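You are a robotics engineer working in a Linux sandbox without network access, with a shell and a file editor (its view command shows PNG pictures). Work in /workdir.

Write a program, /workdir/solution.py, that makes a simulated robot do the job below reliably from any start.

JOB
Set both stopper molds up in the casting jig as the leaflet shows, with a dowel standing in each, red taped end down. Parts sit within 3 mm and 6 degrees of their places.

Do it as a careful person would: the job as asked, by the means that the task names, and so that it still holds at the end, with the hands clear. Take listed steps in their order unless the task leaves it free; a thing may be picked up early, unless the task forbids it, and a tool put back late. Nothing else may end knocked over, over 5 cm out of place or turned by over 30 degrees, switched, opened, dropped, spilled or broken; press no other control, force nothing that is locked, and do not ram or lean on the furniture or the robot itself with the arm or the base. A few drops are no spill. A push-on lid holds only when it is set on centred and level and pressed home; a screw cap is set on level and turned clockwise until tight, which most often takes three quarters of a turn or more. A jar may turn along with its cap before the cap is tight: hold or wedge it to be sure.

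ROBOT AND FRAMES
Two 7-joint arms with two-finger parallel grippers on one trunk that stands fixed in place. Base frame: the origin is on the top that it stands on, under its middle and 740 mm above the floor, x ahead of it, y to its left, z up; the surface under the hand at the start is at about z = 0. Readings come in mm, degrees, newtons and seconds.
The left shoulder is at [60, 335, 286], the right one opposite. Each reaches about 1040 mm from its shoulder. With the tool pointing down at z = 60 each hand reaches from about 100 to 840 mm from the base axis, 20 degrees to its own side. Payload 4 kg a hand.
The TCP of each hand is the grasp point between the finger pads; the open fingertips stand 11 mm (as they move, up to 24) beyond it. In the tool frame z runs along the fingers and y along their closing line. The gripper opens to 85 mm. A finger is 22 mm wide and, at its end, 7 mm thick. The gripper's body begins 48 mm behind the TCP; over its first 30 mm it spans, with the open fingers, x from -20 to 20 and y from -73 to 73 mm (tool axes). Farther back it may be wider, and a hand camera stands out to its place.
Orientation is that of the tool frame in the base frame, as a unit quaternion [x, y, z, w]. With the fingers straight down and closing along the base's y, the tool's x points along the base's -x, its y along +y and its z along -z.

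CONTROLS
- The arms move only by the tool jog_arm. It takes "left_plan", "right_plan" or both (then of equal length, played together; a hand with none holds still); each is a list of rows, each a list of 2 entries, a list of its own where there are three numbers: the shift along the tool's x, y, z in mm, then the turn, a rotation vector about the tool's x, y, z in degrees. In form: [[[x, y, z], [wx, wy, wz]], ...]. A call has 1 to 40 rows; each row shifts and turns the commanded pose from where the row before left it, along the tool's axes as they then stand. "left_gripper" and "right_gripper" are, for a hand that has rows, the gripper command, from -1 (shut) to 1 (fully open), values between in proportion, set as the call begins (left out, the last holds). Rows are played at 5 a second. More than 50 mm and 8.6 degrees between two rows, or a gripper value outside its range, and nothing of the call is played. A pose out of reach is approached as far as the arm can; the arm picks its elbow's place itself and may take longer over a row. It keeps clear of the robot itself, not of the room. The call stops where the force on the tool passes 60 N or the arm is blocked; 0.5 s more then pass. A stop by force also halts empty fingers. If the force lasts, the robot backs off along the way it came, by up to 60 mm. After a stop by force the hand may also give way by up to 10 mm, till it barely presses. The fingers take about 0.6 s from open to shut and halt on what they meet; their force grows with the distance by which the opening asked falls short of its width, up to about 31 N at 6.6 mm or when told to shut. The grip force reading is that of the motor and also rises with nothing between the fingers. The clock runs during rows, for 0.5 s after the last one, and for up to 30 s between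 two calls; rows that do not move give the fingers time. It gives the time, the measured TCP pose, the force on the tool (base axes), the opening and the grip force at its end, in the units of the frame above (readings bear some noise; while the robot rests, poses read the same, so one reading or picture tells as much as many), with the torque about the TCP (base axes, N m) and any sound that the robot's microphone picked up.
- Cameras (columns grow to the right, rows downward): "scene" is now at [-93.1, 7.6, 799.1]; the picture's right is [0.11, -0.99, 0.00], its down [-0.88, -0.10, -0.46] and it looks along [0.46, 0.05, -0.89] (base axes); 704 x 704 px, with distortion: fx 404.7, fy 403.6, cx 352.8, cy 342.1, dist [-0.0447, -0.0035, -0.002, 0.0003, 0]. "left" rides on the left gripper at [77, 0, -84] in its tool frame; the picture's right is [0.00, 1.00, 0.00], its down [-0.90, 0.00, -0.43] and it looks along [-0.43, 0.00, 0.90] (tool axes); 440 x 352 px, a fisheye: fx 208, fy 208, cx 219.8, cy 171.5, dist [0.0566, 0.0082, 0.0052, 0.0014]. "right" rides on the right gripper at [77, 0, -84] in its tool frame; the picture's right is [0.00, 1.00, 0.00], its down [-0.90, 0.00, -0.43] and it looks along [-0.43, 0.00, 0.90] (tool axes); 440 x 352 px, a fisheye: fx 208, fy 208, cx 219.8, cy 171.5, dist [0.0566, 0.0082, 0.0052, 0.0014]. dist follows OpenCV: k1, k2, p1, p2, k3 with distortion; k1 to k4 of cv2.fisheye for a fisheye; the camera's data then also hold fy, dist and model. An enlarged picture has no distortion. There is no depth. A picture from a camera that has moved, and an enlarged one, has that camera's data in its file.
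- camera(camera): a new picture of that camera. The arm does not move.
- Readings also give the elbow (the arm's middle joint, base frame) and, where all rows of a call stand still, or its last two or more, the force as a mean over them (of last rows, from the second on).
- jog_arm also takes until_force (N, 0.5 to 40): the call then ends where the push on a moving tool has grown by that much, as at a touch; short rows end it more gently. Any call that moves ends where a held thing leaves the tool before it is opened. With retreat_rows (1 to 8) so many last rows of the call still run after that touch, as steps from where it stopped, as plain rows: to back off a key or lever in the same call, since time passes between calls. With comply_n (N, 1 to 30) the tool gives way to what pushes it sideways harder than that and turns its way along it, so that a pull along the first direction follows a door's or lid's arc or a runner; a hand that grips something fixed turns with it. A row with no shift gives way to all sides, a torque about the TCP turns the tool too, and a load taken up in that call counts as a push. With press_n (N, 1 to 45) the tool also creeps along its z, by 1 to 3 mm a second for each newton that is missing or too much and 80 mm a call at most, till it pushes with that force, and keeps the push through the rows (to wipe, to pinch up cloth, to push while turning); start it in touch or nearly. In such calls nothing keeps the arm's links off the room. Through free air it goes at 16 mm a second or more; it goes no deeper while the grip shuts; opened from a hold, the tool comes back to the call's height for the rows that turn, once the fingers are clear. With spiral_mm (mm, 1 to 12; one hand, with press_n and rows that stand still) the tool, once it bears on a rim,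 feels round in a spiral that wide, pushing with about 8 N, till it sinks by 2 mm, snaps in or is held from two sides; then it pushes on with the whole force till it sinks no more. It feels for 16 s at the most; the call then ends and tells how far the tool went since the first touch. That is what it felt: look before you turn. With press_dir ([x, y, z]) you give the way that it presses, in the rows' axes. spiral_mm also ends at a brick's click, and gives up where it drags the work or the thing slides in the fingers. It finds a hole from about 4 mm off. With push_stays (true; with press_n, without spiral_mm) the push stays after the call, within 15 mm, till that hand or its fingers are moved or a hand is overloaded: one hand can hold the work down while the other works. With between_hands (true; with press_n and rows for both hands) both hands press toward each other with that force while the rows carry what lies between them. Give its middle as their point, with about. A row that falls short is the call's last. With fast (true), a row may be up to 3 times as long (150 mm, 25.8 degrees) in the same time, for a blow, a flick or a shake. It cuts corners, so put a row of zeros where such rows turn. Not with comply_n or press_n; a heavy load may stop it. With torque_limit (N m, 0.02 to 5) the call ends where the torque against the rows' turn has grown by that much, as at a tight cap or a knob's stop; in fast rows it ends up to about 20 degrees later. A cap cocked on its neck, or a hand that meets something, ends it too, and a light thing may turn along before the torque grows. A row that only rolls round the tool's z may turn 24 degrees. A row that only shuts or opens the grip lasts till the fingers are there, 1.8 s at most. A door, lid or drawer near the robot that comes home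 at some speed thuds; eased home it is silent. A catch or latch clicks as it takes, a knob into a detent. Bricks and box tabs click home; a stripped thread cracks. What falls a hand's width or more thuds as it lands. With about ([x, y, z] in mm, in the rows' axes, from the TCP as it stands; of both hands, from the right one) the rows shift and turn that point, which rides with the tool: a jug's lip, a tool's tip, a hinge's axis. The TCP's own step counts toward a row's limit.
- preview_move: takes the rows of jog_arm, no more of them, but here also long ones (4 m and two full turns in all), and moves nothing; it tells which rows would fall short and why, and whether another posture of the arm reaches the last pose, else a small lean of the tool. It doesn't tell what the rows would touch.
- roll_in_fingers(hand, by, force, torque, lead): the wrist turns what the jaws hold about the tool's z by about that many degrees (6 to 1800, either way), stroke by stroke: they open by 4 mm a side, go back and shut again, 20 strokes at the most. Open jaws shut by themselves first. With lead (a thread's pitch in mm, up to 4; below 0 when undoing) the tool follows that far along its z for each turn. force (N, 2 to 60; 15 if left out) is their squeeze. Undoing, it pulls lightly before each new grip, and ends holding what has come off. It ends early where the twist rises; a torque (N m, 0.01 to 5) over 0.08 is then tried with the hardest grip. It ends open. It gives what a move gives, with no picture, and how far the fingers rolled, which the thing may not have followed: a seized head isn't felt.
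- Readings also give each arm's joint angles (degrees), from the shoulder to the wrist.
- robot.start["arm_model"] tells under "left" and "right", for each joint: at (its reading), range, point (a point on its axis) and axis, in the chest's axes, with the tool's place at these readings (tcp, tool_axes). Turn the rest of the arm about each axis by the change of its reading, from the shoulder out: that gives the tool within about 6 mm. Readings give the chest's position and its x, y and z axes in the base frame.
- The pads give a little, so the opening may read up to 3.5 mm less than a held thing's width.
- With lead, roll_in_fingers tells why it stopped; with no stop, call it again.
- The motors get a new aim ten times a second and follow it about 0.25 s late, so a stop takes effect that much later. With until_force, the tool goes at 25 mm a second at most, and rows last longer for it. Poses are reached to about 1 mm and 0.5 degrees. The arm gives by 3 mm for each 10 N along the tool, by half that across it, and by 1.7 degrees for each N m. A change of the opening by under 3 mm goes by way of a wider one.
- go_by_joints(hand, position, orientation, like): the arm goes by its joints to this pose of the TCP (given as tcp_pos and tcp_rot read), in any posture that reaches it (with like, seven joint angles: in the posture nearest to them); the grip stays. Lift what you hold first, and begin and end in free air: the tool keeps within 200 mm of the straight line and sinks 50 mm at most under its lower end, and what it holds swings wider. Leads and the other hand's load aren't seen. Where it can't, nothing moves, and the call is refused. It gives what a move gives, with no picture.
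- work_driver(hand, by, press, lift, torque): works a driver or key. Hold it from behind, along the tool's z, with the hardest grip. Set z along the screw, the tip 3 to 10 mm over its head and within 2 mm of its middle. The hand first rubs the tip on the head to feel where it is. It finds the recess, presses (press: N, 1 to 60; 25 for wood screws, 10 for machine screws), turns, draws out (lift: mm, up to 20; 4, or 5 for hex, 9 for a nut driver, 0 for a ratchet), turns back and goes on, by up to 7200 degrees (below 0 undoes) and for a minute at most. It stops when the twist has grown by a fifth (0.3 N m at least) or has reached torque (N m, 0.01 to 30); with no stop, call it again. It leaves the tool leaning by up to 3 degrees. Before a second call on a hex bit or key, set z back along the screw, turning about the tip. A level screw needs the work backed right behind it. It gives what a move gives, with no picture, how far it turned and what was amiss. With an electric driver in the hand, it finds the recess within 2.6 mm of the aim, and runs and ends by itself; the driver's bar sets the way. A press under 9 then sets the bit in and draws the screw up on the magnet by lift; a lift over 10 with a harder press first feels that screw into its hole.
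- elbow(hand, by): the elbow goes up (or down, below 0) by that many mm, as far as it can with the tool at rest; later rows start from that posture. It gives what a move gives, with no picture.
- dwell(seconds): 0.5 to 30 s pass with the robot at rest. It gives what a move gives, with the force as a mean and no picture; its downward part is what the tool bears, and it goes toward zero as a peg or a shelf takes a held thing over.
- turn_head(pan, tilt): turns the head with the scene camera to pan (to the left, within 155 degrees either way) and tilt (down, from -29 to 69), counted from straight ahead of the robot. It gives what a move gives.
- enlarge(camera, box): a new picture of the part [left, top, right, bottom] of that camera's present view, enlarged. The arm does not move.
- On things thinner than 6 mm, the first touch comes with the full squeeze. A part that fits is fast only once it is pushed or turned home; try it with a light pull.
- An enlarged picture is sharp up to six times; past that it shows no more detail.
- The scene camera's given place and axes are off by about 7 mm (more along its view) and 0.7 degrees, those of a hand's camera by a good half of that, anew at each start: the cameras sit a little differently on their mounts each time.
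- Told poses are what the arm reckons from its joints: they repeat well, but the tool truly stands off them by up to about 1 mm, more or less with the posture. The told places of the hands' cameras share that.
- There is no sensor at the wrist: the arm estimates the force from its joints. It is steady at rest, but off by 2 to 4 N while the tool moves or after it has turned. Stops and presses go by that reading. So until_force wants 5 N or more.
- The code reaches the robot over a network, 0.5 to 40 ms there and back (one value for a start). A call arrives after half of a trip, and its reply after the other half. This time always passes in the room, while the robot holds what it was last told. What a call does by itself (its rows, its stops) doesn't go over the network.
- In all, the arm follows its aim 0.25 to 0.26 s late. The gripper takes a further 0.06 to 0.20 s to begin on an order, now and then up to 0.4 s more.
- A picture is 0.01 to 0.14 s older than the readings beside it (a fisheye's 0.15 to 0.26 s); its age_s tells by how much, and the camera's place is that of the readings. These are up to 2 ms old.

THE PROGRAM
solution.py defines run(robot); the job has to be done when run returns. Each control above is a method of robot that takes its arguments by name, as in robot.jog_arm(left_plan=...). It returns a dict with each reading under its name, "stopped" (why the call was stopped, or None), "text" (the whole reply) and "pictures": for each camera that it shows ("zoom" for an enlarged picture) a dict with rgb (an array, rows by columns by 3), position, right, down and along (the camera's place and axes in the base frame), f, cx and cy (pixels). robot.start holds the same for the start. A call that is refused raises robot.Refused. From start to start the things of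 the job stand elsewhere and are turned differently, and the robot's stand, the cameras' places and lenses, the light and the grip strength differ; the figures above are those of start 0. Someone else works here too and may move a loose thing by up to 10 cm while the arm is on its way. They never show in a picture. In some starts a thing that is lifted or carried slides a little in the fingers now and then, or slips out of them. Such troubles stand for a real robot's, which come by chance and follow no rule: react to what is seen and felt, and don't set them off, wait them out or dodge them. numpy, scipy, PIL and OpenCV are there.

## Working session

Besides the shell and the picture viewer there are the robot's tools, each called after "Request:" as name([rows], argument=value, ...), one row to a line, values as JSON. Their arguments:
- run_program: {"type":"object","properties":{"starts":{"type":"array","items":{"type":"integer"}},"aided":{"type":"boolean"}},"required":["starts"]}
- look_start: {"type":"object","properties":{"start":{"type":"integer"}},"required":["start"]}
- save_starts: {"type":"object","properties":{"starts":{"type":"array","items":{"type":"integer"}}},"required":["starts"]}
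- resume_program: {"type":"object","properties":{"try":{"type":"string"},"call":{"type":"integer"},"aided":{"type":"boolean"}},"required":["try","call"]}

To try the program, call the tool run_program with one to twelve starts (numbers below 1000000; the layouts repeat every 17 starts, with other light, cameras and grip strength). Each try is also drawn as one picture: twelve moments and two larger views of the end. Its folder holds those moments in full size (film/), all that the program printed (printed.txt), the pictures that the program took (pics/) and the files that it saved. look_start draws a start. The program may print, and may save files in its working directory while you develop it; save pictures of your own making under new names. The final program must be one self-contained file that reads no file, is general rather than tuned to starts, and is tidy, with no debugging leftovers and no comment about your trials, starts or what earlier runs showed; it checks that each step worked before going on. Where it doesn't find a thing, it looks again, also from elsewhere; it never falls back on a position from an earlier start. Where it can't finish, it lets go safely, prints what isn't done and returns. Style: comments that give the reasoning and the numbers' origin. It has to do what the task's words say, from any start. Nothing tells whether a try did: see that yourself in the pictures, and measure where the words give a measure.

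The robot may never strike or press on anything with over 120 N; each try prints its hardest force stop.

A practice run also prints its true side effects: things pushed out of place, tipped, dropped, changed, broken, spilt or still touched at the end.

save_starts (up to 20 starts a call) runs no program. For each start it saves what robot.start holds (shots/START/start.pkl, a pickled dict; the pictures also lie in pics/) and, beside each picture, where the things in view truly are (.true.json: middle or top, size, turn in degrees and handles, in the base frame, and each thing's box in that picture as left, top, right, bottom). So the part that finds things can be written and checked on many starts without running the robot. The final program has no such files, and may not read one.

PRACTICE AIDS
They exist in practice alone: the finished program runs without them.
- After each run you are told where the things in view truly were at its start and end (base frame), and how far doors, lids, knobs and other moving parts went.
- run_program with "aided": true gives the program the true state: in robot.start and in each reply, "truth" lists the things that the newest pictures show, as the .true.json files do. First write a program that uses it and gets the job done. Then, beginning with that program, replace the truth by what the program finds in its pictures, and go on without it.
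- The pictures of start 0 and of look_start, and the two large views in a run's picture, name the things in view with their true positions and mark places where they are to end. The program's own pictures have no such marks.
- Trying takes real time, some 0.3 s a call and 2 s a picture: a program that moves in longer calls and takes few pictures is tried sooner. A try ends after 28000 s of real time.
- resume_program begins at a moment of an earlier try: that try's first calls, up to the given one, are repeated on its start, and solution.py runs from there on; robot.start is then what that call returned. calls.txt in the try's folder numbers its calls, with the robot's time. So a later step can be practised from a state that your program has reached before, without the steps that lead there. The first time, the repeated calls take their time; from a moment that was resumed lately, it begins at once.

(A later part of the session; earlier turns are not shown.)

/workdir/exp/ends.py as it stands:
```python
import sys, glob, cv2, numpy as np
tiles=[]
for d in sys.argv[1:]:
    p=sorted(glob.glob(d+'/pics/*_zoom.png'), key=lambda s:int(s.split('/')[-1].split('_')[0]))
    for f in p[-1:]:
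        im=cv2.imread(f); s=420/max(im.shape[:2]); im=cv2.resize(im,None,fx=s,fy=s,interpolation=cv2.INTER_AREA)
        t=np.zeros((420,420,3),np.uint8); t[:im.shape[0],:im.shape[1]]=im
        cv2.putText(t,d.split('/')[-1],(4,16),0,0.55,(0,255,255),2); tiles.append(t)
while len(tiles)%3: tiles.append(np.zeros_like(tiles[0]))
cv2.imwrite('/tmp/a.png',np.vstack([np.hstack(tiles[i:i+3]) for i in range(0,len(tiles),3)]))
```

```bash
cd /workdir && python exp/ends.py runs/043_start* && cat runs/043_start115/printed.txt; sed -n 520,1000p solution.py
```

```text
right front mold half: the part has slid so that the fingers would be in the way
bridge bar: the part left the fingers
bridge bar: the part left the fingers
bridge bar: the part is not where the hand expected it
All ten parts are seen at their places.
# ---------------------------------------------------------------------------

def in_front(view, thing, others):
    """What may hide some of the thing, of the others and the robot, judged by the balls that hold them."""
    others = others + view.robot

    def ball(t):
        way, radius = t.middle - view.eye, norm(t.shape.size) / 2
        return unit(way), norm(way), radius, np.arcsin(radius / norm(way)) if radius < norm(way) else np.pi

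    way, far, radius, angle = ball(thing)
    return [other for other, (w, f, r, a) in zip(others, map(ball, others))
            if f - r < far + radius and np.arccos(np.clip(w @ way, -1, 1)) < a + angle]


def hidden(eye, points, others, grow):
    """Whether any of the others, grown by so much, stands between each point and the eye."""
    found = np.zeros(len(points), bool)
    for other in others:
        B = inverse(other.pose)
        found |= other.shape.hides(carry(B, points), carry(B, eye), grow)
    return found


def visible_samples(view, thing, others, spacing):
    """Points (in the thing's frame) `spacing` pixels apart on its edges in view, and their directions."""
    T = inverse(view.pose) @ thing.pose
    eye = inverse(T)[:3, 3]
    edges = thing.shape.edges_seen_from(eye)
    edges = edges[(carry(T, edges)[..., 2] > 10).all(1)]
    ends = view.pixels(carry(T, edges))
    lengths = norm(ends[:, 1] - ends[:, 0], axis=1)
    along = np.arange(spacing / 2, lengths.sum(), spacing)
    index = np.searchsorted(np.cumsum(lengths), along)
    back = (np.cumsum(lengths)[index] - along) / lengths[index]
    ways = edges[index, 1] - edges[index, 0]
    points = edges[index, 1] - back[:, None] * ways
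    keep = view.shows(carry(T, points), border=4)
    # An edge lies on its own shape, which is shrunk a little for the test; other things are grown,
    # since their places are less sure and their own edges would mislead.
    keep[keep] = ~thing.shape.hides(points[keep], eye, -0.15)
    keep[keep] = ~hidden(view.eye, carry(thing.pose, points[keep]), in_front(view, thing, others), 0.3)
    return points[keep], unit(ways[keep])


class EdgeSearch:
    """For each sample on a thing's edges: the picture's edges that lie across it, and their merit."""

    KEPT = 6        # edges for each sample: its own, and those of chamfers, shadows and neighbours
    MOST = 500      # samples for one thing: more would only cost time

    def __init__(self, view, thing, others, reach_mm):
        self.view, self.to_camera = view, inverse(view.pose)
        points, ways = visible_samples(view, thing, others, spacing=5)
        self.count = min(len(points), self.MOST)
        some = np.linspace(0, len(points) - 1, self.count).astype(int)
        self.points, self.weight = points[some], len(points) / max(self.count, 1)
        T = self.to_camera @ thing.pose
        self.uv = view.pixels(carry(T, self.points))
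        tangent = unit(view.pixels(carry(T, self.points + 0.1 * ways[some])) - self.uv)
        self.normal = tangent[:, ::-1] * [1, -1]
        self.scale = view.f / carry(T, self.points)[:, 2]
        self.offsets, self.merits = np.zeros((2, self.count, self.KEPT))
        self.outline, self.distinct = np.zeros((2, self.count), bool)
        if self.count:
            reach = int(np.clip(reach_mm * np.median(self.scale), 4, 90)) + 3
            self._scan(thing, tangent, np.arange(-reach, reach + 1.0))

    def _scan(self, thing, tangent, steps):
        # Each line across an edge is the mean of seven side by side, which evens out the grain.
        lines = self.uv[:, None] + steps[:, None] * self.normal[:, None]
        strips = [lines + k * tangent[:, None] for k in range(-3, 4)]
        tone = np.mean([sample(self.view.rgb, s) for s in strips], axis=0)
        own = np.mean([sample(self.view.likeness(thing.shape.colour), s) for s in strips[1::2]], axis=0)
        slope = norm(ndimage.gaussian_filter1d(tone, 0.9, axis=1, order=1), axis=2)
        before, after = np.roll(slope, 1, 1), np.roll(slope, -1, 1)
        # Set against the brightness, an edge in shadow counts nearly as much as one in light.
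        # Grain reaches about 0.01 on that scale; edges that are far stronger all count the same.
        strength = slope / (tone.mean(2) + 40)
        merit = strength ** 2 / (strength ** 2 + 0.03 ** 2) * ((slope >= before) & (slope > after))
        merit[:, :3] = merit[:, -3:] = 0
        mask = self.view.mask([thing]).astype(np.float32)
        inside = sample(mask, self.uv + np.multiply.outer([-1.5, 1.5, -3.5, 3.5], self.normal)) > 0.5
        self.outline = inside[0] != inside[1]
        # An edge just within the outline, as that of a chamfer, is lost in the outline's blur.
        self.distinct = self.outline | inside.all(0)
        merit *= self.distinct[:, None]
        # The thing's colour has to lie on the side where the thing is, and rather not on the other.
        for covered, k in zip(inside, (3, -3)):
            beside = np.roll(own, k, 1)
            merit *= np.where(covered[:, None], 0.15 + 0.85 * beside, 1 - 0.6 * beside)
        # A parabola through three slopes places the edge between pixels.
        fraction = (0.5 * (after - before) / np.maximum(2 * slope - before - after, 1e-9)).clip(-1, 1)
        best = np.argsort(-merit, axis=1)[:, :self.KEPT]
        self.offsets = np.take_along_axis(steps + fraction, best, 1)
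        self.merits = np.take_along_axis(merit, best, 1)

    def displacement(self, thing):
        """By how many pixels each sample moves across its edge when the thing takes that pose."""
        uv = self.view.pixels(carry(self.to_camera @ thing.pose, self.points))
        return ((uv - self.uv) * self.normal).sum(1)


@dataclass
class Fit:
    x: np.ndarray           # the parameters found
    # For each thing in each view:
    outline: np.ndarray     # the number of samples on its outline,
    met: np.ndarray         # how many of these lie on an edge,
    evidence: np.ndarray    # and how many of all its samples do, less what chance alone would give


def fit_edges(scene, spread, reaches, tries=24):
    """Finds the parameters x for which scene(x) matches the pictures best.

    scene(x) lists (view, thing, things that may hide it).  spread is how far each parameter is
    likely to be from 0.  The search narrows over `reaches` (mm across an edge).
    """
    # Some edges do not show, so a sample without one still has this merit.  In a busy picture
    # about a third of the samples meet some edge wherever they lie.
    no_edge, by_chance = 0.15, 0.35
    spread = np.asarray(spread, float)
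    x = np.zeros(len(spread))
    for stage, reach in enumerate(reaches):
        searches = [EdgeSearch(*entry, reach) for entry in scene(x)]
        if not sum(s.count for s in searches):
            return Fit(x, *np.zeros((3, len(searches))))
        # Pixels across each edge for one spread of each parameter.
        J = np.transpose([np.concatenate([s.displacement(entry[1])
                                          for s, entry in zip(searches, scene(x + 0.01 * step))]) / 0.01
                          for step in np.diag(spread)])
        offsets, merits, scale = (np.concatenate([getattr(s, key) for s in searches])
                                  for key in ("offsets", "merits", "scale"))
        # Several beginnings, so that an edge does not settle for its neighbour.
        u = np.random.default_rng(0).normal(size=(1 if stage else tries, len(x)))
        u[0] = 0
        # At first all edges within reach pull on a sample, in the end only the nearest.
        for share in np.geomspace(0.3, 0.02, 9):
            blur = np.maximum(share * reach * scale, 0.7)
            for _ in range(2):
                misses = offsets - (u @ J.T)[..., None]
                pull = merits * np.exp(-0.5 * (misses / blur[:, None]) ** 2)
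                total = pull.sum(2)
                # Neighbouring samples share their errors: four of them count as one.
                trust = 0.25 / ((total + no_edge) * blur ** 2)
                normal = (J.T * (trust * total)[:, None]) @ J + np.eye(len(x))
                gradient = (trust * (pull * misses).sum(2)) @ J - (u + x / spread)
                u += np.linalg.solve(normal, gradient[..., None])[..., 0]
        best = np.argmax(0.25 * np.log(total + no_edge).sum(1) - 0.5 * ((u + x / spread) ** 2).sum(1))
        x = x + u[best] * spread
    # An edge is met within the picture's blur (1.5 pixels), or twice the error of the measured sizes.
    met = ((np.abs(misses[best]) < np.maximum(1.5, 0.4 * scale)[:, None]) * (merits / 0.3).clip(0, 1)).max(1)
    pieces = zip(searches, np.split(met, np.cumsum([s.count for s in searches])[:-1]))
    return Fit(x, *np.transpose([(s.outline.sum(), m[s.outline].sum(), s.weight * (m[s.distinct] - by_chance).sum())
                                 for s, m in pieces]))


# ---------------------------------------------------------------------------
# Finding things in pictures.
# ---------------------------------------------------------------------------

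DOUBTFUL = 0.3      # the most that a pixel counts for when something else may have given it its colour

# How far a thing may be from where it is thought to be (3 shifts, 3 turns).
LYING_FLAT = (5, 5, 0.7, 0.2, 0.2, 5)
ANYHOW = (3, 3, 2, 2, 2, 3)
# What is left of a camera's error after calibration; the arms are true to about 1 mm.
CAMERA_ERROR = (1, 1, 1, 0.25, 0.25, 0.3)


def colour_evidence(view, colour, others):
    """For each pixel, from 1 (a thing of that colour shows here) to -1 (none can be here)."""
    def showing(colours, margin):
        return grown(view.mask([t for t in others + view.robot if t.shape.colour in colours]), margin)

    evidence = 2 * view.likeness(colour) - 1
    if colour in WOODS:
        distinct = cv2.GaussianBlur(view.hue_within(*WOODS[colour]).clip(-1, 1), (0, 0), 1.2)
        # A dowel is made of pine, and does not stand out from it.
        on_wood = distinct * (colour != "dowel")
        evidence = np.minimum(evidence, np.where(showing(WOODS, 2), on_wood, distinct.clip(DOUBTFUL)))
    # The leaflets show all the parts' colours.
    evidence = np.where(showing(["paper"], 2), evidence.clip(None, DOUBTFUL), evidence)
    # What lies behind a known thing is not ruled out, only less likely than what can be seen.
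    evidence = np.where(showing(COLOURS, 0), evidence.clip(-0.2), evidence)
    taken = [colour, None] + ["dowel"] * (colour in ("red", "walnut"))
    return np.where(showing(taken, 1), -0.1, evidence).astype(np.float32)


def patches(view, shape, mask):
    """The patches in the mask that may be of the shape, the largest first: (pixels, centre, radius)."""
    count, labels, stats, centres = cv2.connectedComponentsWithStats(mask.astype(np.uint8))
    spots = view.at_height(np.nan_to_num(centres), 0)
    areas = stats[:, cv2.CC_STAT_AREA] * (norm(spots - view.eye, axis=1) / view.f) ** 2
    # Most of a thing may be hidden: a third of its smallest face is enough to look into.
    least = max(np.prod(np.sort(shape.size)[:2]) / 3, 100)
    for k in sorted(range(1, count), key=lambda k: -areas[k]):
        if areas[k] > least and (shape is LEAFLET or WORK_AREA.distance(spots[k]) < 0):
            yield labels == k, centres[k], stats[k, 2:4].max() / 2


@functools.lru_cache(maxsize=None)
def attitudes(shape):
    """Each way of resting at each heading, in steps that move the ends by a third of the width.

    Only a part may have fallen over, and a leaflet faces the robot.
    """
    step = np.clip(np.degrees(0.66 * np.median(shape.size) / shape.size.max()), 2, 9)
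    found = []
    for rest in shape.rests if shape in PARTS else shape.rests[:1]:
        same_again = sum(np.allclose((rest @ s)[2, :3], rest[2, :3]) for s in shape.symmetries)
        found += [turn(z=yaw) @ rest for yaw in np.arange(0, 360 / same_again, step)]
    return [T for T in found if shape is not LEAFLET or T[0, 1] > 0.5]


def match_outlines(view, shape, poses, evidence, uv, reach):
    """Slides each pose over what lies within `reach` pixels of uv: (score, thing), the best first.

    Picture and outline are both cast on the table from the camera's place, since there an
    outline keeps its form when the thing is shifted.
    """
    eye, spot, cell = view.eye, view.at_height(uv, 0), np.median(shape.size) / 14
    pixels_per_cell = cell * view.f / norm(spot - eye)

    def cast(points, z=0.0):
        return eye + (points - eye) * (eye[2] - z) / np.maximum(eye[2] - points[..., 2:], eye[2] / 3)

    def over(point, T):
        return Thing(shape, shift(*cast(point, carry(T, shape.middle)[2])[:2]) @ T)

    half = int(max(np.abs(cast(over(spot, T).points) - spot).max() for T in poses) / cell) + 2
    room = int(reach / pixels_per_cell) + half // 2
    steps = np.arange(-half - room, half + room + 1) * cell
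    grid = carry(inverse(view.pose), spot + np.dstack(np.meshgrid(steps, steps, [0])))
    window = sample(cv2.GaussianBlur(evidence, (0, 0), 0.4 * pixels_per_cell), view.pixels(grid))
    window[~view.shows(grid)] = -0.1
    found = []
    for T in poses:
        # Drawn twice as large and then halved, the outline gets soft edges.
        stamp, there = np.zeros((4 * half + 2,) * 2, np.float32), over(spot, T).pose
        for solid in shape.solids:
            outline = 2 * ((cast(carry(there, solid.points)) - spot)[:, :2] / cell + half) + 0.5
            cv2.fillConvexPoly(stamp, cv2.convexHull((outline * 16).astype(np.int32)), 1, shift=4)
        stamp = cv2.resize(stamp, None, fx=0.5, fy=0.5, interpolation=cv2.INTER_AREA)
        _, score, _, at = cv2.minMaxLoc(cv2.matchTemplate(window, stamp, cv2.TM_CCORR))
        found.append((score, over(spot + cell * np.r_[np.array(at) - room, 0], T)))
    return sorted(found, key=lambda entry: -entry[0])


def mismatch(thing, other):
    """Distance and angle between two poses of one shape, at their least over its symmetries."""
    if isinstance(thing.shape, Rod):
        angle = np.degrees(np.arccos(np.clip(thing.pose[:3, 2] @ other.pose[:3, 2], -1, 1)))
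    else:
        angle = min(apart(thing.pose @ s, other.pose)[1] for s in thing.shape.symmetries)
    return norm(thing.middle - other.middle), angle


def aligned(thing, like):
    """Of the poses that are all the same for the thing's shape, the one most like the other thing's."""
    return min((thing.pose @ s for s in thing.shape.symmetries), key=lambda T: apart(T, like.pose)[1])


def near(thing, other, mm, degrees):
    return thing.shape is other.shape and bool(np.all(np.less(mismatch(thing, other), (mm, degrees))))


def guess(view, shape, others):
    """For each patch of the shape's colour that nothing known explains, the poses that might.

    The patch that the shape fits best comes first.
    """
    evidence = colour_evidence(view, shape.colour, others)
    poses, found = attitudes(shape), []
    unexplained = evidence > 0.5
    # Enough rounds for four parts of one colour, and for a dozen patches that only resemble it.
    for _ in range(16):
        patch, uv, radius = next(patches(view, shape, unexplained), [None] * 3)
        if patch is None:
            break
        best = match_outlines(view, shape, poses[::2], evidence, uv, radius)[0][1]
        # Perspective changes across the picture, so the match is made again round the first find.
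        uv = view.pixels(carry(inverse(view.pose), best.middle))
        matches = match_outlines(view, shape, poses, evidence, uv, 0)
        covered = view.mask([matches[0][1]]) > 0
        score = evidence[covered].sum()
        # A mean of 0.2 says that three fifths of the outline are filled with the colour.
        if score < 0.2 * covered.sum() or not unexplained[covered].any():
            unexplained &= ~patch
            continue
        distinct = [matches[0][1]]
        for other_score, thing in matches:
            if other_score > 0.8 * matches[0][0] and all(mismatch(thing, d)[1] > 20 for d in distinct[:10]):
                distinct.append(thing)
        # Colour just outside the outline speaks for some larger thing.
        spilt = (unexplained & grown(covered, 4) & ~grown(covered, 1)).sum()
        found.append(((score - 2 * spilt) / covered.sum(), distinct[:10]))
        evidence[covered] = evidence[covered].clip(None, 0)
        unexplained &= ~grown(covered, 2)
    return [things for _, things in sorted(found, key=lambda entry: -entry[0])]


def guess_anyhow(views, shape, spot, others):
    """Poses near the spot, leaning any way, in which the shape lies within its colour in all the views.

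    Many poses drawn by chance climb uphill, and the worse half is dropped again and again.
    """
    rng = np.random.default_rng(0)
    model = shape.cloud[rng.choice(len(shape.cloud), 90)] - shape.middle
    if shape is DOWEL:
        model = corners([0], [0], np.linspace(0, DOWEL_LENGTH, 60)) - shape.middle
    taped = ((model[:, 2] + shape.middle[2] < TAPE_LENGTH) & (shape is DOWEL)).astype(int)
    sharp = [np.dstack([colour_evidence(view, c, others) for c in (shape.colour, "red")]) for view in views]

    def lookup(maps, points, layer):
        found = []
        for view, evidence in zip(views, maps):
            local = carry(inverse(view.pose), points)
            u, v = np.moveaxis(view.pixels(local).round().clip(0, view.size - 1).astype(int), -1, 0)
            found.append(np.where(view.shows(local), evidence[v, u, layer], -0.1))
        return np.mean(found, axis=0)

    # Each pose begins with one of its points at a place that has the colour in most views.
    grid = spot * [1, 1, 0] + corners(range(-150, 151, 4), range(-150, 151, 4), range(2, 160, 4))
    votes = lookup(sharp, grid, taped.max())
    if votes.max() < 0.4:
        return []
    seeds, count = grid[votes > 0.7 * votes.max()], 3200
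    turns = Rotation.random(count, rng).as_matrix()
    anchors = rng.choice(model[taped == taped.max()], count)
    middles = rng.choice(seeds, count) - np.einsum("nij,nj->ni", turns, anchors)

    # The lines of sight through such places have to pass through the box that holds the shape.
    eyes = np.repeat([view.eye for view in views], 30, axis=0)
    rays = unit(rng.choice(seeds, len(eyes)) - eyes)

    def merit(maps, turns, middles):
        points = middles[:, None] + model @ turns.transpose(0, 2, 1)
        pace = 1 / (rays @ turns + 1e-9)
        midway, half = (middles[:, None] - eyes) @ turns * pace, np.abs(pace) * shape.size / 2
        missed = ((midway - half).max(2) - (midway + half).min(2)).clip(0, 15) / 15
        sunk = -(points[..., 2].min(1) + 1).clip(None, 0)
        return lookup(maps, points, taped).mean(1) - missed.mean(1) - 0.05 * sunk

    for stride in np.geomspace(7, 1, 6):
        maps = [cv2.GaussianBlur(evidence, (0, 0), 0.5 * stride * view.f / norm(spot - view.eye))
                for view, evidence in zip(views, sharp)]
        merits = merit(maps, turns, middles)
        for _ in range(30):
            steps = rng.normal(size=(2, len(turns), 3)) * stride * rng.random((2, len(turns), 1))
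            tried = (turns @ Rotation.from_rotvec(steps[0] * 2 / (shape.size.sum() - shape.size)).as_matrix(),
                     middles + steps[1])
            gain = merit(maps, *tried) - merits
            turns[gain > 0], middles[gain > 0] = tried[0][gain > 0], tried[1][gain > 0]
            merits += gain.clip(0)
        better = np.argsort(-merits)[:len(merits) // 2]
        turns, middles = turns[better], middles[better]
    distinct = []
    for R, middle in zip(turns, middles):
        thing = Thing(shape, pose(middle, R) @ shift(*-shape.middle))
        if not any(near(thing, other, 5, 12) for other in distinct):
            distinct.append(thing)
    return distinct[:10]


def other_turns(thing):
    """Turns that a patch of colour does not tell apart, and how many degrees lie between them.

    A long part may be rolled about its length.  A mold half is so squat that it may lie or lean any way.
    """
    shape = thing.shape
    if shape is HALF:
        turns = [T[:3, :3] for T in attitudes(shape)[::3]] + list(Rotation.random(300, 0).as_matrix())
        return [Thing(shape, pose(thing.middle, R) @ shift(*-shape.middle)) for R in turns], 42
    rolls = () if shape is DOWEL else range(15, 180, 15)
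    return [thing.moved(np.r_[0, 0, 0, roll * thing.length_axis]) for roll in rolls], 15


def look_alikes(thing):
    """The thing turned by quarter turns in each way that leaves its outline much the same."""
    shape, found = thing.shape, [thing]
    for R in Rotation.create_group("O").as_matrix():
        other = Thing(shape, thing.pose @ pose(shape.middle, R) @ shift(*-shape.middle))
        if np.all(np.abs(R) @ shape.size < 1.65 * shape.size) and not any(near(other, f, 1, 1) for f in found):
            found.append(other)
    return found[1:]


@dataclass
class Sighting:
    """A thing as fitted to pictures.  In plain view a right fit has a quality and a filling of over
    0.9, and a chance fit a quality of about a third; the three verdicts lie evenly between."""
    thing: Thing
    quality: float      # 0 to 1: how much of its outline lies on edges
    filled: float       # 0 to 1: how much of what should show of it has its colour
    evidence: float
    scene: list         # (view, the thing as that camera sees it, what may hide it)
    mistakable: bool = False    # whether it would look much the same some other way round

    @property
    def merit(self):
        """Evidence alone would favour a wrong pose that shows more edges than the right one."""
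        return max(self.evidence, 0) * self.quality ** 2 * self.filled

    @property
    def likely(self):
        """Enough for a thing that is expected there: seen at a slant, faces mirror other colours."""
        return self.quality > 0.55 and self.filled > 0.6

    @property
    def good(self):
        """Enough to reach for it."""
        return self.quality > 0.68 and self.filled > 0.76

    @property
    def sure(self):
        """Enough for a thing that was not expected there, from one picture alone."""
        return self.quality > 0.8 and self.filled > 0.85 and not self.mistakable


def best_of(sightings):
    return max(sightings, key=lambda sighting: sighting.merit)


def best_few(sightings, count=3):
    return sorted(sightings, key=lambda sighting: -sighting.merit)[:count]


def points_in_view(view, thing, others):
    """Those of the points spread over the thing that lie in the picture and behind nothing else."""
    points = carry(thing.pose, thing.shape.cloud)
    points = points[view.shows(carry(inverse(view.pose), points))]
    return points[~hidden(view.eye, points, in_front(view, thing, others), 0.3)]


def shows_most(view, thing, others, share=0.6):
    return len(points_in_view(view, thing, others)) > share * len(thing.shape.cloud)


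def filled(scene):
    """How much of what should show of the thing has its colour, in the view where that is most.

    A dowel that shows no red where its tape should be gets no more than 0.7.
    """
    shares, taped = [], [np.ones(2)]
    for view, thing, others in scene:
        points = points_in_view(view, thing, others)
        u, v = view.pixels(carry(inverse(view.pose), points)).round().astype(int).T
        inner = cv2.erode(view.mask([thing]), None)[v, u] > 0
        shares.append((view.likeness(thing.shape.colour)[v, u][inner] > 0.4).sum() / (inner.sum() + 2))
        if thing.shape is DOWEL:
            tape = np.abs(carry(inverse(thing.pose), points)[:, 2] - TAPE_LENGTH / 2) < TAPE_LENGTH / 2 - 4
            # Next to wood the tape turns orange, but stays 10 degrees redder than the dowel.
            taped.append(view.hue_within(-40, 25)[v, u][inner & tape] > 0)
    return float(min(max(shares), 0.7 + 0.5 * np.concatenate(taped).mean()))


def explained(scene):
    """How much of the edges that show on the thing are edges of its shape."""
    # Twenty pixels are granted beforehand, so that a few stray ones do not decide.
    met = [np.ones(20)]
    for view, thing, others in scene:
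        uv = np.argwhere(view.edges & grown(view.mask([thing]), 2))[:, ::-1]
        eye = view.eye
        uv = uv[~hidden(eye, eye + view.rays(uv) * norm(thing.middle - eye), in_front(view, thing, others), 1)]
        points, _ = visible_samples(view, thing, others, spacing=2)
        drawn = view.pixels(carry(inverse(view.pose) @ thing.pose, points))
        met.append(cKDTree(drawn).query(uv)[0] < 3)
    return np.concatenate(met).mean()


def refine(views, thing, others, spread, reach, anchors=()):
    """Fits the thing to the pictures; spread is how far it may be off, reach how far to look for edges.

    Each camera is a little off in its own way.  Anchors, things whose poses are known and which
    show in the same pictures, take that error out.
    """
    with_errors = len(views) > 1 or len(anchors) > 0
    centre = shift(*thing.middle)

    def scene(x):
```

View /tmp/a.png

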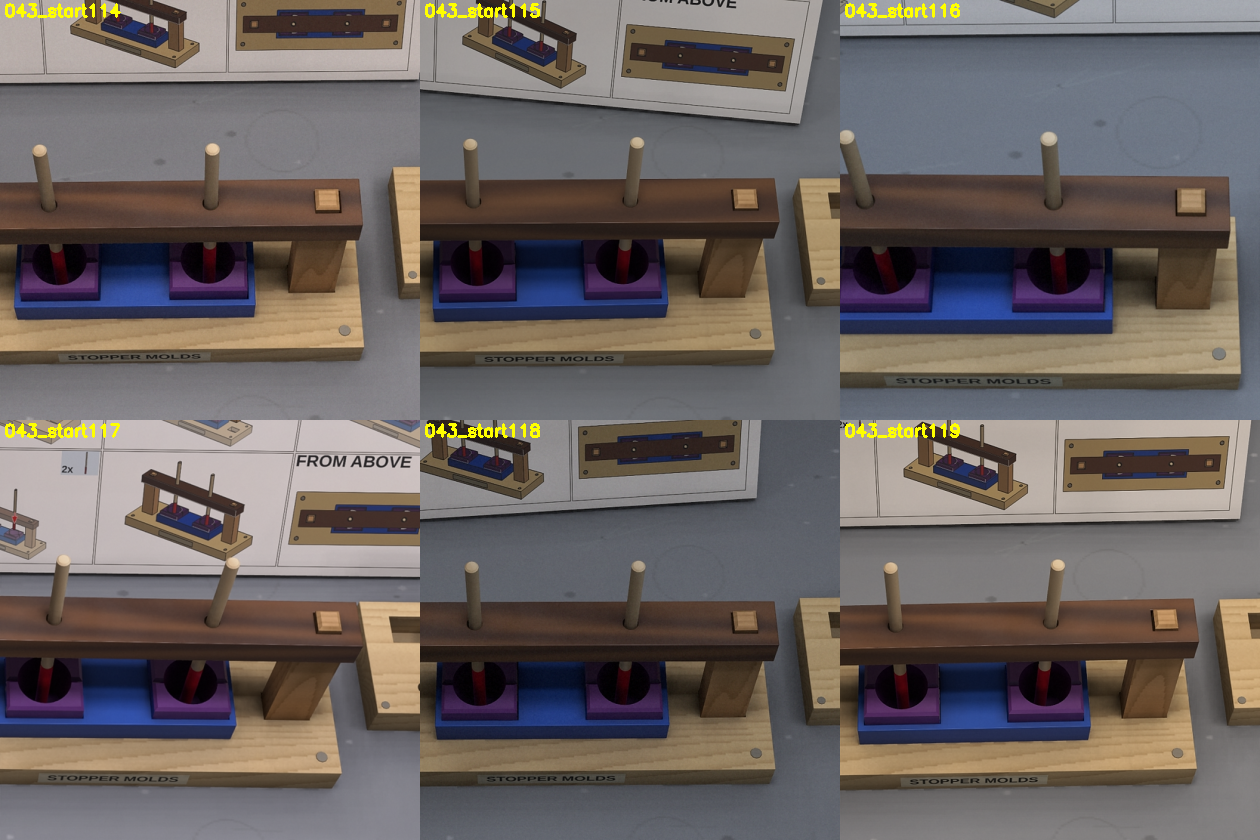

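```bash
cd /workdir && sed -n 1000,1500p solution.py
```

```text
    def scene(x):
        entries = []
        for view, error in zip(views, x[6:].reshape(-1, 6) if with_errors else [np.zeros(6)]):
            E = centre @ nudge(error) @ inverse(centre)
            shown = [Thing(t.shape, E @ t.pose) for t in (thing.moved(x[:6]), *anchors)]
            entries += [(view, t, others + [s for s in shown if s is not t]) for t in shown]
        return entries

    fit = fit_edges(scene, np.r_[spread, CAMERA_ERROR * len(views) * with_errors], np.geomspace(reach, 0.6, 3))
    own = slice(None, None, 1 + len(anchors))
    fitted = scene(fit.x)[own]
    # A near view has no more say than any other that shows a fair piece of the outline.
    say = 40 / np.maximum(fit.outline[own], 40)
    quality = say @ fit.met[own] / max(say @ fit.outline[own], 20)
    return Sighting(thing.moved(fit.x[:6]), quality, filled(fitted), fit.evidence[own].sum(), fitted)


# ---------------------------------------------------------------------------
# The robot: its cameras and arms.
# ---------------------------------------------------------------------------

class Trouble(Exception):
    """A step did not work out; it may be tried again after a fresh look."""


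class Impasse(Exception):
    """The job cannot go on."""


# The hand camera's place in the tool frame, from the robot's description.
HAND_CAMERA = pose((77, 0, -84), (turn(y=-25.5) @ turn(z=90))[:3, :3])
OPEN = 85.0             # the gripper's widest opening
FULL_REACH = 1050.0     # the 1040 mm of the robot's description, rounded up
EASY_REACH = 400.0      # so far from its base an arm is neither stretched nor folded up, at any height
LINK_BALL = 56 * unit(corners(*[(-1, 0, 1)] * 3))      # swept from joint to joint, it holds an arm's link


def pointing_down(x, y, z, yaw):
    """The tool straight down; at yaw 0 it closes along y with its camera on the robot's side."""
    return shift(x, y, z) @ turn(z=yaw) @ turn(y=180)


class Camera:
    """Takes enlarged pictures of places in the room, and knows its own error and colour cast."""

    def __init__(self, robot, name, arms):
        self.robot, self.name, self.arms = robot, name, arms
        self.lens = robot.start["pictures"][name]
        self.size = np.array(self.lens["rgb"].shape[1::-1])
        self.told = np.eye(4)           # its pose as the robot tells it
        self.correction = np.eye(4)     # from there to its true pose
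        self.grey = np.ones(3)          # the colour in which it shows the table
        self.balance(self.lens["rgb"].reshape(-1, 3).astype(float))

    def balance(self, colours):
        """Takes the middle one of the pale colours for that of the grey table."""
        pale = colours[np.ptp(colours, axis=1) < 0.25 * colours.max(1)]
        if len(pale) > 100:
            self.grey = np.median(pale / pale.mean(1, keepdims=True), axis=0) * np.median(pale)

    def enlarge(self, box):
        picture = self.robot.enlarge(camera=self.name, box=[int(b) for b in box])["pictures"]["zoom"]
        if self.name == "scene":
            axes = np.c_[picture["right"], picture["down"], picture["along"]]
            self.told = pose(picture["position"], Rotation.from_matrix(axes).as_matrix())
        return View(picture, self)

    def wide(self, points=None):
        """All that it sees, or all round the points.  The bare table in it sets the white balance."""
        view = self.enlarge([0, 0, *self.size]) if points is None else self.frame(points)
        table = carry(inverse(view.pose), corners(range(100, 500, 8), range(-450, 450, 8), [0]))
        table = table[view.shows(table)]
        if len(table):
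            self.balance(sample(view.rgb, view.pixels(table)[None])[0])
        return view

    def frame(self, points, margin=8.0):
        return self.enlarge(self.box(points, margin))

    def box(self, points, margin):
        """The part of its picture that holds these points (base frame) and `margin` mm round them."""
        lens = self.lens
        points = carry(inverse(self.told @ self.correction), points)
        points = (points[:, None] + corners(span(2 * margin), span(2 * margin), [0])).reshape(1, -1, 3)
        points[..., 2] = points[..., 2].clip(20)
        matrix = np.array([[lens["f"], 0, lens["cx"]], [0, lens["fy"], lens["cy"]], [0, 0, 1]])
        project = cv2.fisheye.projectPoints if lens["model"] == "fisheye" else cv2.projectPoints
        uv = project(points, np.zeros(3), np.zeros(3), matrix, np.array(lens["dist"], float))[0]
        low, high = (np.clip(end(uv.reshape(-1, 2), axis=0), 0, self.size) for end in (np.min, np.max))
        # More than six times enlarged, a picture only grows blurred.
        extent = np.maximum(high - low, self.size[0] / 6)
        low = np.clip((low + high - extent) / 2, 0, self.size - extent)
        return np.r_[low, low + extent]

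    def calibrate(self, seen, jig, doubt):
        """Sets the correction for which the sightings of the jig agree.

        Each is the camera's told pose and the jig's corners in its frame.  Gives the jig's pose,
        which may have been off by `doubt` mm, and the misfit left (mm).  The cameras' spreads
        are those of the robot's description.
        """
        spread = np.array([7, 7, 10, 0.7, 0.7, 0.7]) * (1 if self.name == "scene" else 0.6)

        def jig_at(u):
            return jig.moved(doubt * np.array([u[6], u[7], 0, 0, 0, u[8] / 15]))

        def misfit(u):
            # The points of one sighting share an error of about 0.3 mm: together they count as one.
            return np.concatenate([u] + [
                (carry(told @ nudge(u[:6] * spread), points) - jig_at(u).points).ravel() / 0.3 / len(points) ** 0.5
                for told, points in seen])

        best = least_squares(misfit, np.zeros(9))
        self.correction = nudge(best.x[:6] * spread)
        return jig_at(best.x).pose, 0.3 * norm(best.fun[9:]) / max(len(seen), 1) ** 0.5


class Linkage:
    """An arm with its third joint at 0: the elbow then stands straight above the line from
    shoulder to wrist, well clear of the table, and the joint angles have a closed form."""

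    def __init__(self, model, chest):
        axes, points, T = [], [], chest
        for axis, point, angle in zip(model["axis"], model["point"], model["at"]):
            axes.append(T[:3, :3] @ axis)
            points.append(carry(T, point))
            T = T @ shift(*point) @ turn(*-angle * unit(np.array(axis))) @ shift(*-np.array(point))
        # With all readings at 0 the arm points straight up, and each axis lies along y or z.
        self.signs = np.sign(np.sum(axes, axis=1))
        self.shoulder = np.r_[points[0][:2], points[1][2]]
        self.upper, self.fore = points[3][2] - points[1][2], points[5][2] - points[3][2]
        self.aside = points[5][1] - points[0][1]
        tool = T @ pose(model["tcp"], np.transpose(model["tool_axes"]))
        self.tool = shift(z=tool[2, 3] - points[5][2]) @ turn(z=heading(tool[:3, 0]))
        self.limits = np.array(model["range"], float)

    def frames(self, q):
        """The poses of elbow, wrist and tool."""
        a = q * self.signs
        elbow = shift(*self.shoulder) @ turn(z=a[0]) @ turn(y=a[1]) @ shift(0, self.aside, self.upper)
        wrist = elbow @ turn(y=a[3]) @ shift(z=self.fore)
        return elbow, wrist, wrist @ turn(z=a[4]) @ turn(y=a[5]) @ turn(z=a[6]) @ self.tool

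    def postures(self, T):
        """The two sets of joint angles (wrist bent either way) that come nearest to the tool pose."""
        goal = T @ inverse(self.tool)
        v = goal[:3, 3] - self.shoulder
        out = np.sqrt(max(v[0] ** 2 + v[1] ** 2 - self.aside ** 2, 1))
        cosine = (out ** 2 + v[2] ** 2 - self.upper ** 2 - self.fore ** 2) / (2 * self.upper * self.fore)
        bend = np.arccos(np.clip(cosine, -1, 1))
        lean = heading([v[2], out]) - heading([self.upper + self.fore * np.cos(bend), self.fore * np.sin(bend)])
        a = np.array([heading(v) - heading([out, self.aside]), lean, 0, np.degrees(bend), 0, 0, 0])
        rest = inverse(self.frames(a * self.signs)[1]) @ goal
        found = []
        for way in (1, -1):
            a[4] = heading(way * rest[:2, 2])
            a[5] = way * heading([rest[2, 2], norm(rest[:2, 2])])
            a[6] = heading((turn(y=-a[5]) @ turn(z=-a[4]) @ rest)[:3, 0])
            found.append(a * self.signs)
        return found

    def allows(self, q):
        """Whether the joints keep room for the elbow's drift, which turns the first joint the most
        and the elbow's own not at all.  Nearly straight, the arm would follow rows badly."""
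        room = np.array([20, 5, 0, 1, 10, 4, 10])
        return bool(np.all((q > self.limits[:, 0] + room) & (q < self.limits[:, 1] - room)) and q[3] > 20)

    def cloud(self, q):
        """Points all round the upper arm and the forearm."""
        elbow, wrist, _ = self.frames(q)
        axis = np.r_[np.linspace(self.shoulder, elbow[:3, 3], 9), np.linspace(elbow[:3, 3], wrist[:3, 3], 9)]
        return (axis[:, None] + LINK_BALL).reshape(-1, 3)


class Arm:
    """Moves one hand through poses given in the base frame."""

    # Just within the robot's limits of 50 mm and 8.6 degrees for a row, and 40 rows for a call.
    ROW_MM, ROW_DEGREES, ROWS = 48.0, 8.3, 40
    ROWS_A_SECOND = 5

    def __init__(self, robot, side, arms):
        self.robot, self.side = robot, side
        start = robot.start
        chest = pose(start["chest position"], np.transpose(start["chest axes"]))
        self.linkage = Linkage(start["arm_model"][side], chest)
        self.camera = Camera(robot, side, arms)
        self.note(start)
        self.aim = self.tcp             # the commanded pose, as far as it is known
        self.opening = OPEN
        # Out to its own side and above all that stands about, the arm hides the least from the head.
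        self.outward = np.sign(self.linkage.shoulder[1])
        self.rest = pointing_down(150, 790 * self.outward, 380, 150 * self.outward)

    def note(self, reply):
        """Takes the readings from the robot's reply."""
        self.reply = reply
        self.tcp = pose(self.read("tcp_pos"), Rotation.from_quat(self.read("tcp_rot")).as_matrix())
        self.gap = float(self.read("finger_gap"))
        self.camera.told = self.tcp @ HAND_CAMERA

    def read(self, name):
        return np.array(self.reply[f"{self.side}_{name}"], float)

    def body(self):
        """The hand and the links as they stand now."""
        joints = [self.linkage.shoulder * [1, 1, 0], self.linkage.shoulder, self.read("elbow"),
                  (self.tcp @ inverse(self.linkage.tool))[:3, 3]]
        links = Shape("arm", None, [Solid(np.r_[a + LINK_BALL, b + LINK_BALL]) for a, b in chain(joints)], [])
        return [Thing(hand(round(self.gap)), self.tcp), Thing(links, np.eye(4))]

    def rows(self, poses, mm, degrees):
        """Rows of at most that size which lead from the present aim through the poses."""
        steps = [inverse(a) @ b for a, b in chain([self.aim] + between([self.aim] + poses, mm, degrees))]
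        return [[step[:3, 3].tolist(), rotvec(step).tolist()] for step in steps]

    def jog(self, poses, speed=240.0, **options):
        """Goes through the poses at up to `speed` mm/s.  Gives why it was stopped, or None."""
        rows = self.rows(poses, min(speed / self.ROWS_A_SECOND, self.ROW_MM), self.ROW_DEGREES)
        for first in range(0, len(rows), self.ROWS):
            self.note(self.robot.jog_arm(**{f"{self.side}_plan": rows[first:first + self.ROWS],
                                            f"{self.side}_gripper": 2 * self.opening / OPEN - 1}, **options))
            if self.reply["stopped"]:
                # After a stop the robot takes the place where it stands as its aim.
                self.aim = self.tcp
                return self.reply["stopped"]
        mm, degrees = apart(poses[-1], self.tcp)
        # Rows count from the aim, so the least error in its turn grows to millimetres on a long way.
        # Beyond the arm's own scatter, the reading tells the aim better than the reckoning does.
        self.aim = self.tcp if mm > 1.8 or degrees > 0.8 else poses[-1]
        return "it fell short" if mm > 20 or degrees > 8 else None

    def can_follow(self, poses):
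        """Asks the robot, which knows the arm's present posture; a preview takes long rows."""
        rows = self.rows(poses, 1000, 120)
        try:
            return "fall short" not in self.robot.preview_move(**{f"{self.side}_plan": rows})["text"]
        except self.robot.Refused:
            return False

    def swing(self, begin, goal):
        """Poses along an even turn of all joints, which keeps each of them within its range.

        The arc is cut off where it would lead farther ahead than needed, toward the room's wall.
        """
        q0, q1 = self.linkage.postures(begin)[0], self.linkage.postures(goal)[0]
        # With its elbow elsewhere, the real arm may stand where the last joint here has wrapped.
        actual = self.read("joint angles")
        q0[6] = actual[6] + wrap(q0[6] - actual[6])
        count = int(np.abs(q1 - q0).max() / 20) + 1
        poses = [self.linkage.frames(q)[2] for q in np.linspace(q0, q1, count + 1)[1:-1]]
        farthest = max(begin[0, 3], goal[0, 3], self.linkage.shoulder[0] + EASY_REACH)
        return [shift(x=min(farthest - T[0, 3], 0)) @ T for T in poses] + [goal]

    def grip(self, opening):
        """Sets the fingers; a single row that stands still lasts until they are there."""
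        self.opening = min(opening, OPEN)
        self.jog([self.aim])

    def by_joints(self, goal):
        """Goes to the goal in the posture that the plans reckon with.  Gives whether it could."""
        try:
            self.note(self.robot.go_by_joints(
                hand=self.side, position=goal[:3, 3].tolist(), like=self.linkage.postures(goal)[0].tolist(),
                orientation=Rotation.from_matrix(goal[:3, :3]).as_quat().tolist()))
        except self.robot.Refused:
            return False
        self.aim = self.tcp if self.reply["stopped"] else goal
        return not self.reply["stopped"]

    def contorted(self):
        """Whether the shoulder or the wrist has swung through straight, and is bent the other way than planned."""
        actual, planned = self.read("joint angles"), self.linkage.postures(self.tcp)[0]
        return abs(actual[2]) > 90 or actual[5] * planned[5] < 0

    def raise_elbow(self):
        """The elbow drifts aside as the arm moves; the plans reckon with it at its highest."""
        highest = self.linkage.frames(self.linkage.postures(self.tcp)[0])[0][2, 3]
        for _ in range(3):
            if self.read("elbow")[2] < highest - 15:
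                self.note(self.robot.elbow(hand=self.side, by=200))

    def settle(self):
        """A picture is up to 0.26 s older than its readings, so the arm has to stand that long."""
        self.note(self.robot.dwell(seconds=0.5))


# ---------------------------------------------------------------------------
# What is known of the table.
# ---------------------------------------------------------------------------

FAR = 25.0                  # clearances beyond this are all alike
WELL_CLEAR = 15.0           # about twice what the head's camera errs by on a far thing
AT_ITS_PLACE = (2.4, 5.0)   # mm and degrees: the 3 and 6 that the job allows, less what a measurement errs
UNMOVED = (8.0, 8.0)        # mm and degrees: so far two sightings may differ, and open fingers still get round


def clearance(points, things):
    """How near the points come to the things; below 0, how deep they reach into them."""
    nearest = FAR
    low, high = points.min(0) - FAR, points.max(0) + FAR
    for thing in things:
        shape, extent = thing.shape, np.abs(thing.pose[:3, :3]) @ thing.shape.size / 2
        if np.any(thing.middle - extent > high) or np.any(thing.middle + extent < low):
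            continue
        local = carry(inverse(thing.pose), points)
        local = local[(np.abs(local - shape.middle) < shape.size / 2 + max(nearest, 0)).all(1)]
        if len(local):
            nearest = min(nearest, *[solid.distance(local).min() for solid in shape.solids])
    return nearest


class Clutter:
    """Whatever else stands about: each coloured patch in the head's view that nothing known explains,
    taken for the tallest thing that it may show."""

    def __init__(self, view, known):
        self.view = view
        self.coloured = grown(view.likeness("not green") > 0.6, 1)
        self.unexplained = self.coloured.copy()
        self.dowels = []
        self.explain(known)

    def explain(self, things):
        """Takes these things out of the clutter."""
        view = self.view
        self.unexplained &= ~grown(view.mask([t for t in things if t.shape is not DOWEL]), 4)
        self.dowels += [t for t in things if t.shape is DOWEL]
        # A dowel is too thin to explain a patch that it lies on, so the patch grows back under it.
        strange = ndimage.binary_opening(self.unexplained & ~grown(view.mask(self.dowels), 2), np.ones((4, 4)))
        strange = grown(strange, 5) & self.unexplained
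        # A column counts from the table up for as long as it appears within colour.
        columns = corners(range(0, 720, 5), range(-750, 750, 5), [0])[:, None] + corners([0], [0], range(0, 210, 7))
        uv = view.pixels(carry(inverse(view.pose), columns)).round().clip(0, view.size - 1)
        u, v = np.moveaxis(uv.astype(int), 2, 0)
        self.tree = cKDTree(columns[np.logical_and.accumulate(self.coloured[v, u], 1) & strange[v, u][:, :1]])

    def clearance(self, points):
        # The columns' points lie 5 to 7 mm apart, so the thing itself may be 4 mm nearer.
        return self.tree.query(points, distance_upper_bound=FAR)[0].min() - 4


class Table:
    """Where all things were last seen."""

    def __init__(self, arms):
        self.arms = arms
        self.fixed = [Thing(TRUNK, np.eye(4))]
        self.off_limits = []    # room that the arms keep out of, whatever stands in it
        self.bases = {arm: Thing(ARM_BASE, shift(*arm.linkage.shoulder[:2])) for arm in arms}
        self.jig = self.rack = self.clutter = None
        self.loose = []         # parts that lie about
        self.placed = {}        # for each step that is done, its part
        self.lost = []          # parts that have to be looked for, where they were last

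    def things(self, *without):
        return [t for t in self.fixed + self.loose + list(self.placed.values()) if t not in without]

    def missing(self, shape):
        return sum(step.shape is shape for step in STEPS) - sum(t.shape is shape for t in self.things())

    def to_do(self):
        return [step for step in STEPS if step not in self.placed]

    def add(self, part):
        """Takes note of a part that was seen.  If it sits at a place, that step is done."""
        alike = [t for t in self.lost if t.shape is part.shape]
        if alike:
            old = min(alike, key=lambda t: norm(t.middle - part.middle))
            self.lost.remove(old)
            if near(part, old, *UNMOVED):
                # It has not moved after all, and a plan made for it still holds.
                old.pose, part = aligned(part, old), old
        step = next((s for s in STEPS if near(part, self.place(s), *AT_ITS_PLACE)), None)
        if step:
            self.placed[step] = part
        else:
            self.loose.append(part)
        if self.clutter:
            self.clutter.explain([part])

    def lose(self, part):
        """Takes note that the part is no longer known to be where it was."""
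        self.loose = [t for t in self.loose if t is not part]
        self.placed = {step: t for step, t in self.placed.items() if t is not part}
        self.lost = [t for t in self.lost if t is not part] + [part]

    def has_room_for(self, part):
        """Whether it reaches into nothing, give or take the 4 mm by which places may be off."""
        # The solids leave out the bores, in which a dowel may stand or lean.
        bored = (BAR, RACK) if part.shape is DOWEL and abs(part.pose[2, 2]) > 0.7 else ()
        others = [t for t in self.things(part) if t.shape not in bored] + self.off_limits * (part.shape in PARTS)
        return (clearance(carry(part.pose, part.shape.cloud), others) > -4
                and not any(near(part, other, 8, 181) for other in others))

    def room(self, cloud, poses, *without):
        """How near the cloud comes, in these poses, to anything but the table's top."""
        things = self.things(*without) + self.off_limits + [b for b in self.bases.values() if b not in without]
        clouds = [carry(T, cloud) for T in poses]
        return min([clearance(c, things) for c in clouds]
                   + [self.clutter.clearance(c) for c in clouds if self.clutter])

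    def reaches(self, arm, *poses):
        """Whether the arm's joints allow the poses, with its links clear of all that is known."""
        postures = (arm.linkage.postures(T)[0] for T in poses)
        return all(arm.linkage.allows(q)
                   and self.room(arm.linkage.cloud(q), [np.eye(4)], self.bases[arm]) > WELL_CLEAR for q in postures)

    def place(self, step):
        """The part of that step as it is to end.  A dowel follows the bar, which has some play."""
        T = self.jig.pose @ step.place
        for bar in [t for t in self.placed.values() if t.shape is BAR and step.shape is DOWEL]:
            bores = carry(bar.pose, corners(span(2 * MOLD_X), [0], [BAR_HEIGHT / 2]))
            T[:2, 3] = min(bores[:, :2], key=lambda bore: norm(bore - T[:2, 3]))
        return Thing(step.shape, T)


# ---------------------------------------------------------------------------
# The leaflet's steps, and how to take hold of a part for one of them.
# ---------------------------------------------------------------------------

@dataclass(eq=False)
class Step:
    name: str
    shape: Shape
    place: np.ndarray   # the part's pose in the jig's frame, whose y points away from the robot
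    entry: float        # how far above its place it meets what it has to fit into
    clear: float        # and how far above it is clear of all its neighbours
    snug: float = 0.0   # how far it is then pushed back, to leave the next part all the play


def leaflet_steps():
    depth, mold_top = JIG_TOP - JIG_FLOOR, JIG_FLOOR + HALF_TOP
    bar, floor = JIG_FLOOR + SHOULDER, JIG_FLOOR + HALF_FLOOR

    def both(name, shape, x, place, entry, clear=0, snug=0):
        return [Step(f"{side} {name}", shape, shift(s * x) @ place, entry, max(entry, clear), snug)
                for s, side in zip(SIDES, ("left", "right"))]

    # A half is 21.8 mm thick in a pocket of 45.1.  The rear one goes in with room behind it, and is
    # then pushed back by a little more than that room; the front one aims at the middle of what is left.
    return [*both("rear mold half", HALF, MOLD_X, shift(0, 10.7, JIG_FLOOR) @ turn(z=180), depth, snug=1.8),
            *both("front mold half", HALF, MOLD_X, shift(0, -10.6, JIG_FLOOR), depth, HALF_TOP),
            Step("collar", COLLAR, shift(z=JIG_TOP), mold_top - JIG_TOP, mold_top - JIG_TOP),
            *both("upright", UPRIGHT, UPRIGHT_X, shift(z=JIG_FLOOR), depth),
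            Step("bridge bar", BAR, shift(z=bar), TENON_TOP - SHOULDER, TENON_TOP - SHOULDER),
            *both("dowel", DOWEL, MOLD_X, shift(z=floor), bar + BAR_HEIGHT - floor)]


STEPS = leaflet_steps()

# Where the pads may bear on each part: a point between them, the axis along which they close,
# and a cost.  The first is the natural one; the others serve for a part that has fallen over.
# Costs only rank the choices: 1 is about as bad as leaning the hand by 15 degrees.
GRIPS = {
    COLLAR: [((x, 0, 10), 1, abs(x) / 10) for x in (0, -25, 25)] + [((0, y, 10), 2, 4) for y in (-15, 15)],
    HALF: [((0, -3, 34), 0, 0), ((0, 2, 30), 0, 2),
           *[((s * 19, 0, 34), 1, 4) for s in SIDES], *[((s * 14, -5, 23), 2, 5) for s in SIDES]],
    BAR: [((x, 0, 10), axis, abs(x) / 10) for axis in (1, 2) for x in (0, -25, 25, -70, 70)],
    UPRIGHT: [((0, 0, z), axis, (78 - z) / 12 + (axis == 0) / 2) for axis in (1, 0) for z in (78, 50)],
    DOWEL: [((0, 0, z), 1, cost) for z, cost in ((140, 0), (162, 2), (85, 2), (20, 3))],
}
RELEASE = 10.0      # by how much the fingers open to let a part go: the pads' give of 3.5 mm, and room
# The least room for the hand: round loose things, whose places are known to about 2 mm, and at
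# the jig, where they are known to 1 mm.
ROOM_TO_PICK, ROOM_TO_PUT = 2.5, 1.5


@dataclass(eq=False)
class Grasp:
    tool: np.ndarray    # the tool's pose in the part's frame
    width: float
    cost: float


@functools.lru_cache(maxsize=None)
def grasps(shape):
    """All ways to hold the shape: round each grip in steps of 15 degrees, deeper or less, or aside."""
    found = []
    for point, axis, cost in GRIPS[shape]:
        width = shape.size[axis]
        closing = (turn(z=90), np.eye(4), turn(x=90))[axis]
        # On a plate 20 mm thick the fingertips stay 3 mm short of its underside.
        deepest = 7 if shape in (COLLAR, BAR) else 13
        asides = (0, -4, 4) + (-10, 10) * (shape is DOWEL)
        for angle, less, aside, flip in itertools.product(range(0, 360, 15), (0, 4, 9.8), asides, (0, 180)):
            tool = (shift(*point) @ closing @ turn(y=angle)
                    @ shift(aside, 0, deepest - less - fingertip(width)) @ turn(z=flip))
            found += [Grasp(roll @ tool, width, cost + less / 4 + abs(aside) / 6)
                      for roll in (shape.symmetries[:6] if shape is DOWEL else [np.eye(4)])]
    return found


@dataclass
class Plan:
    arm: Arm
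    part: Thing
    grasp: Grasp
    opening: float
    lift: np.ndarray    # the shift that takes the part up
    goal: np.ndarray    # the part's pose in the end
```

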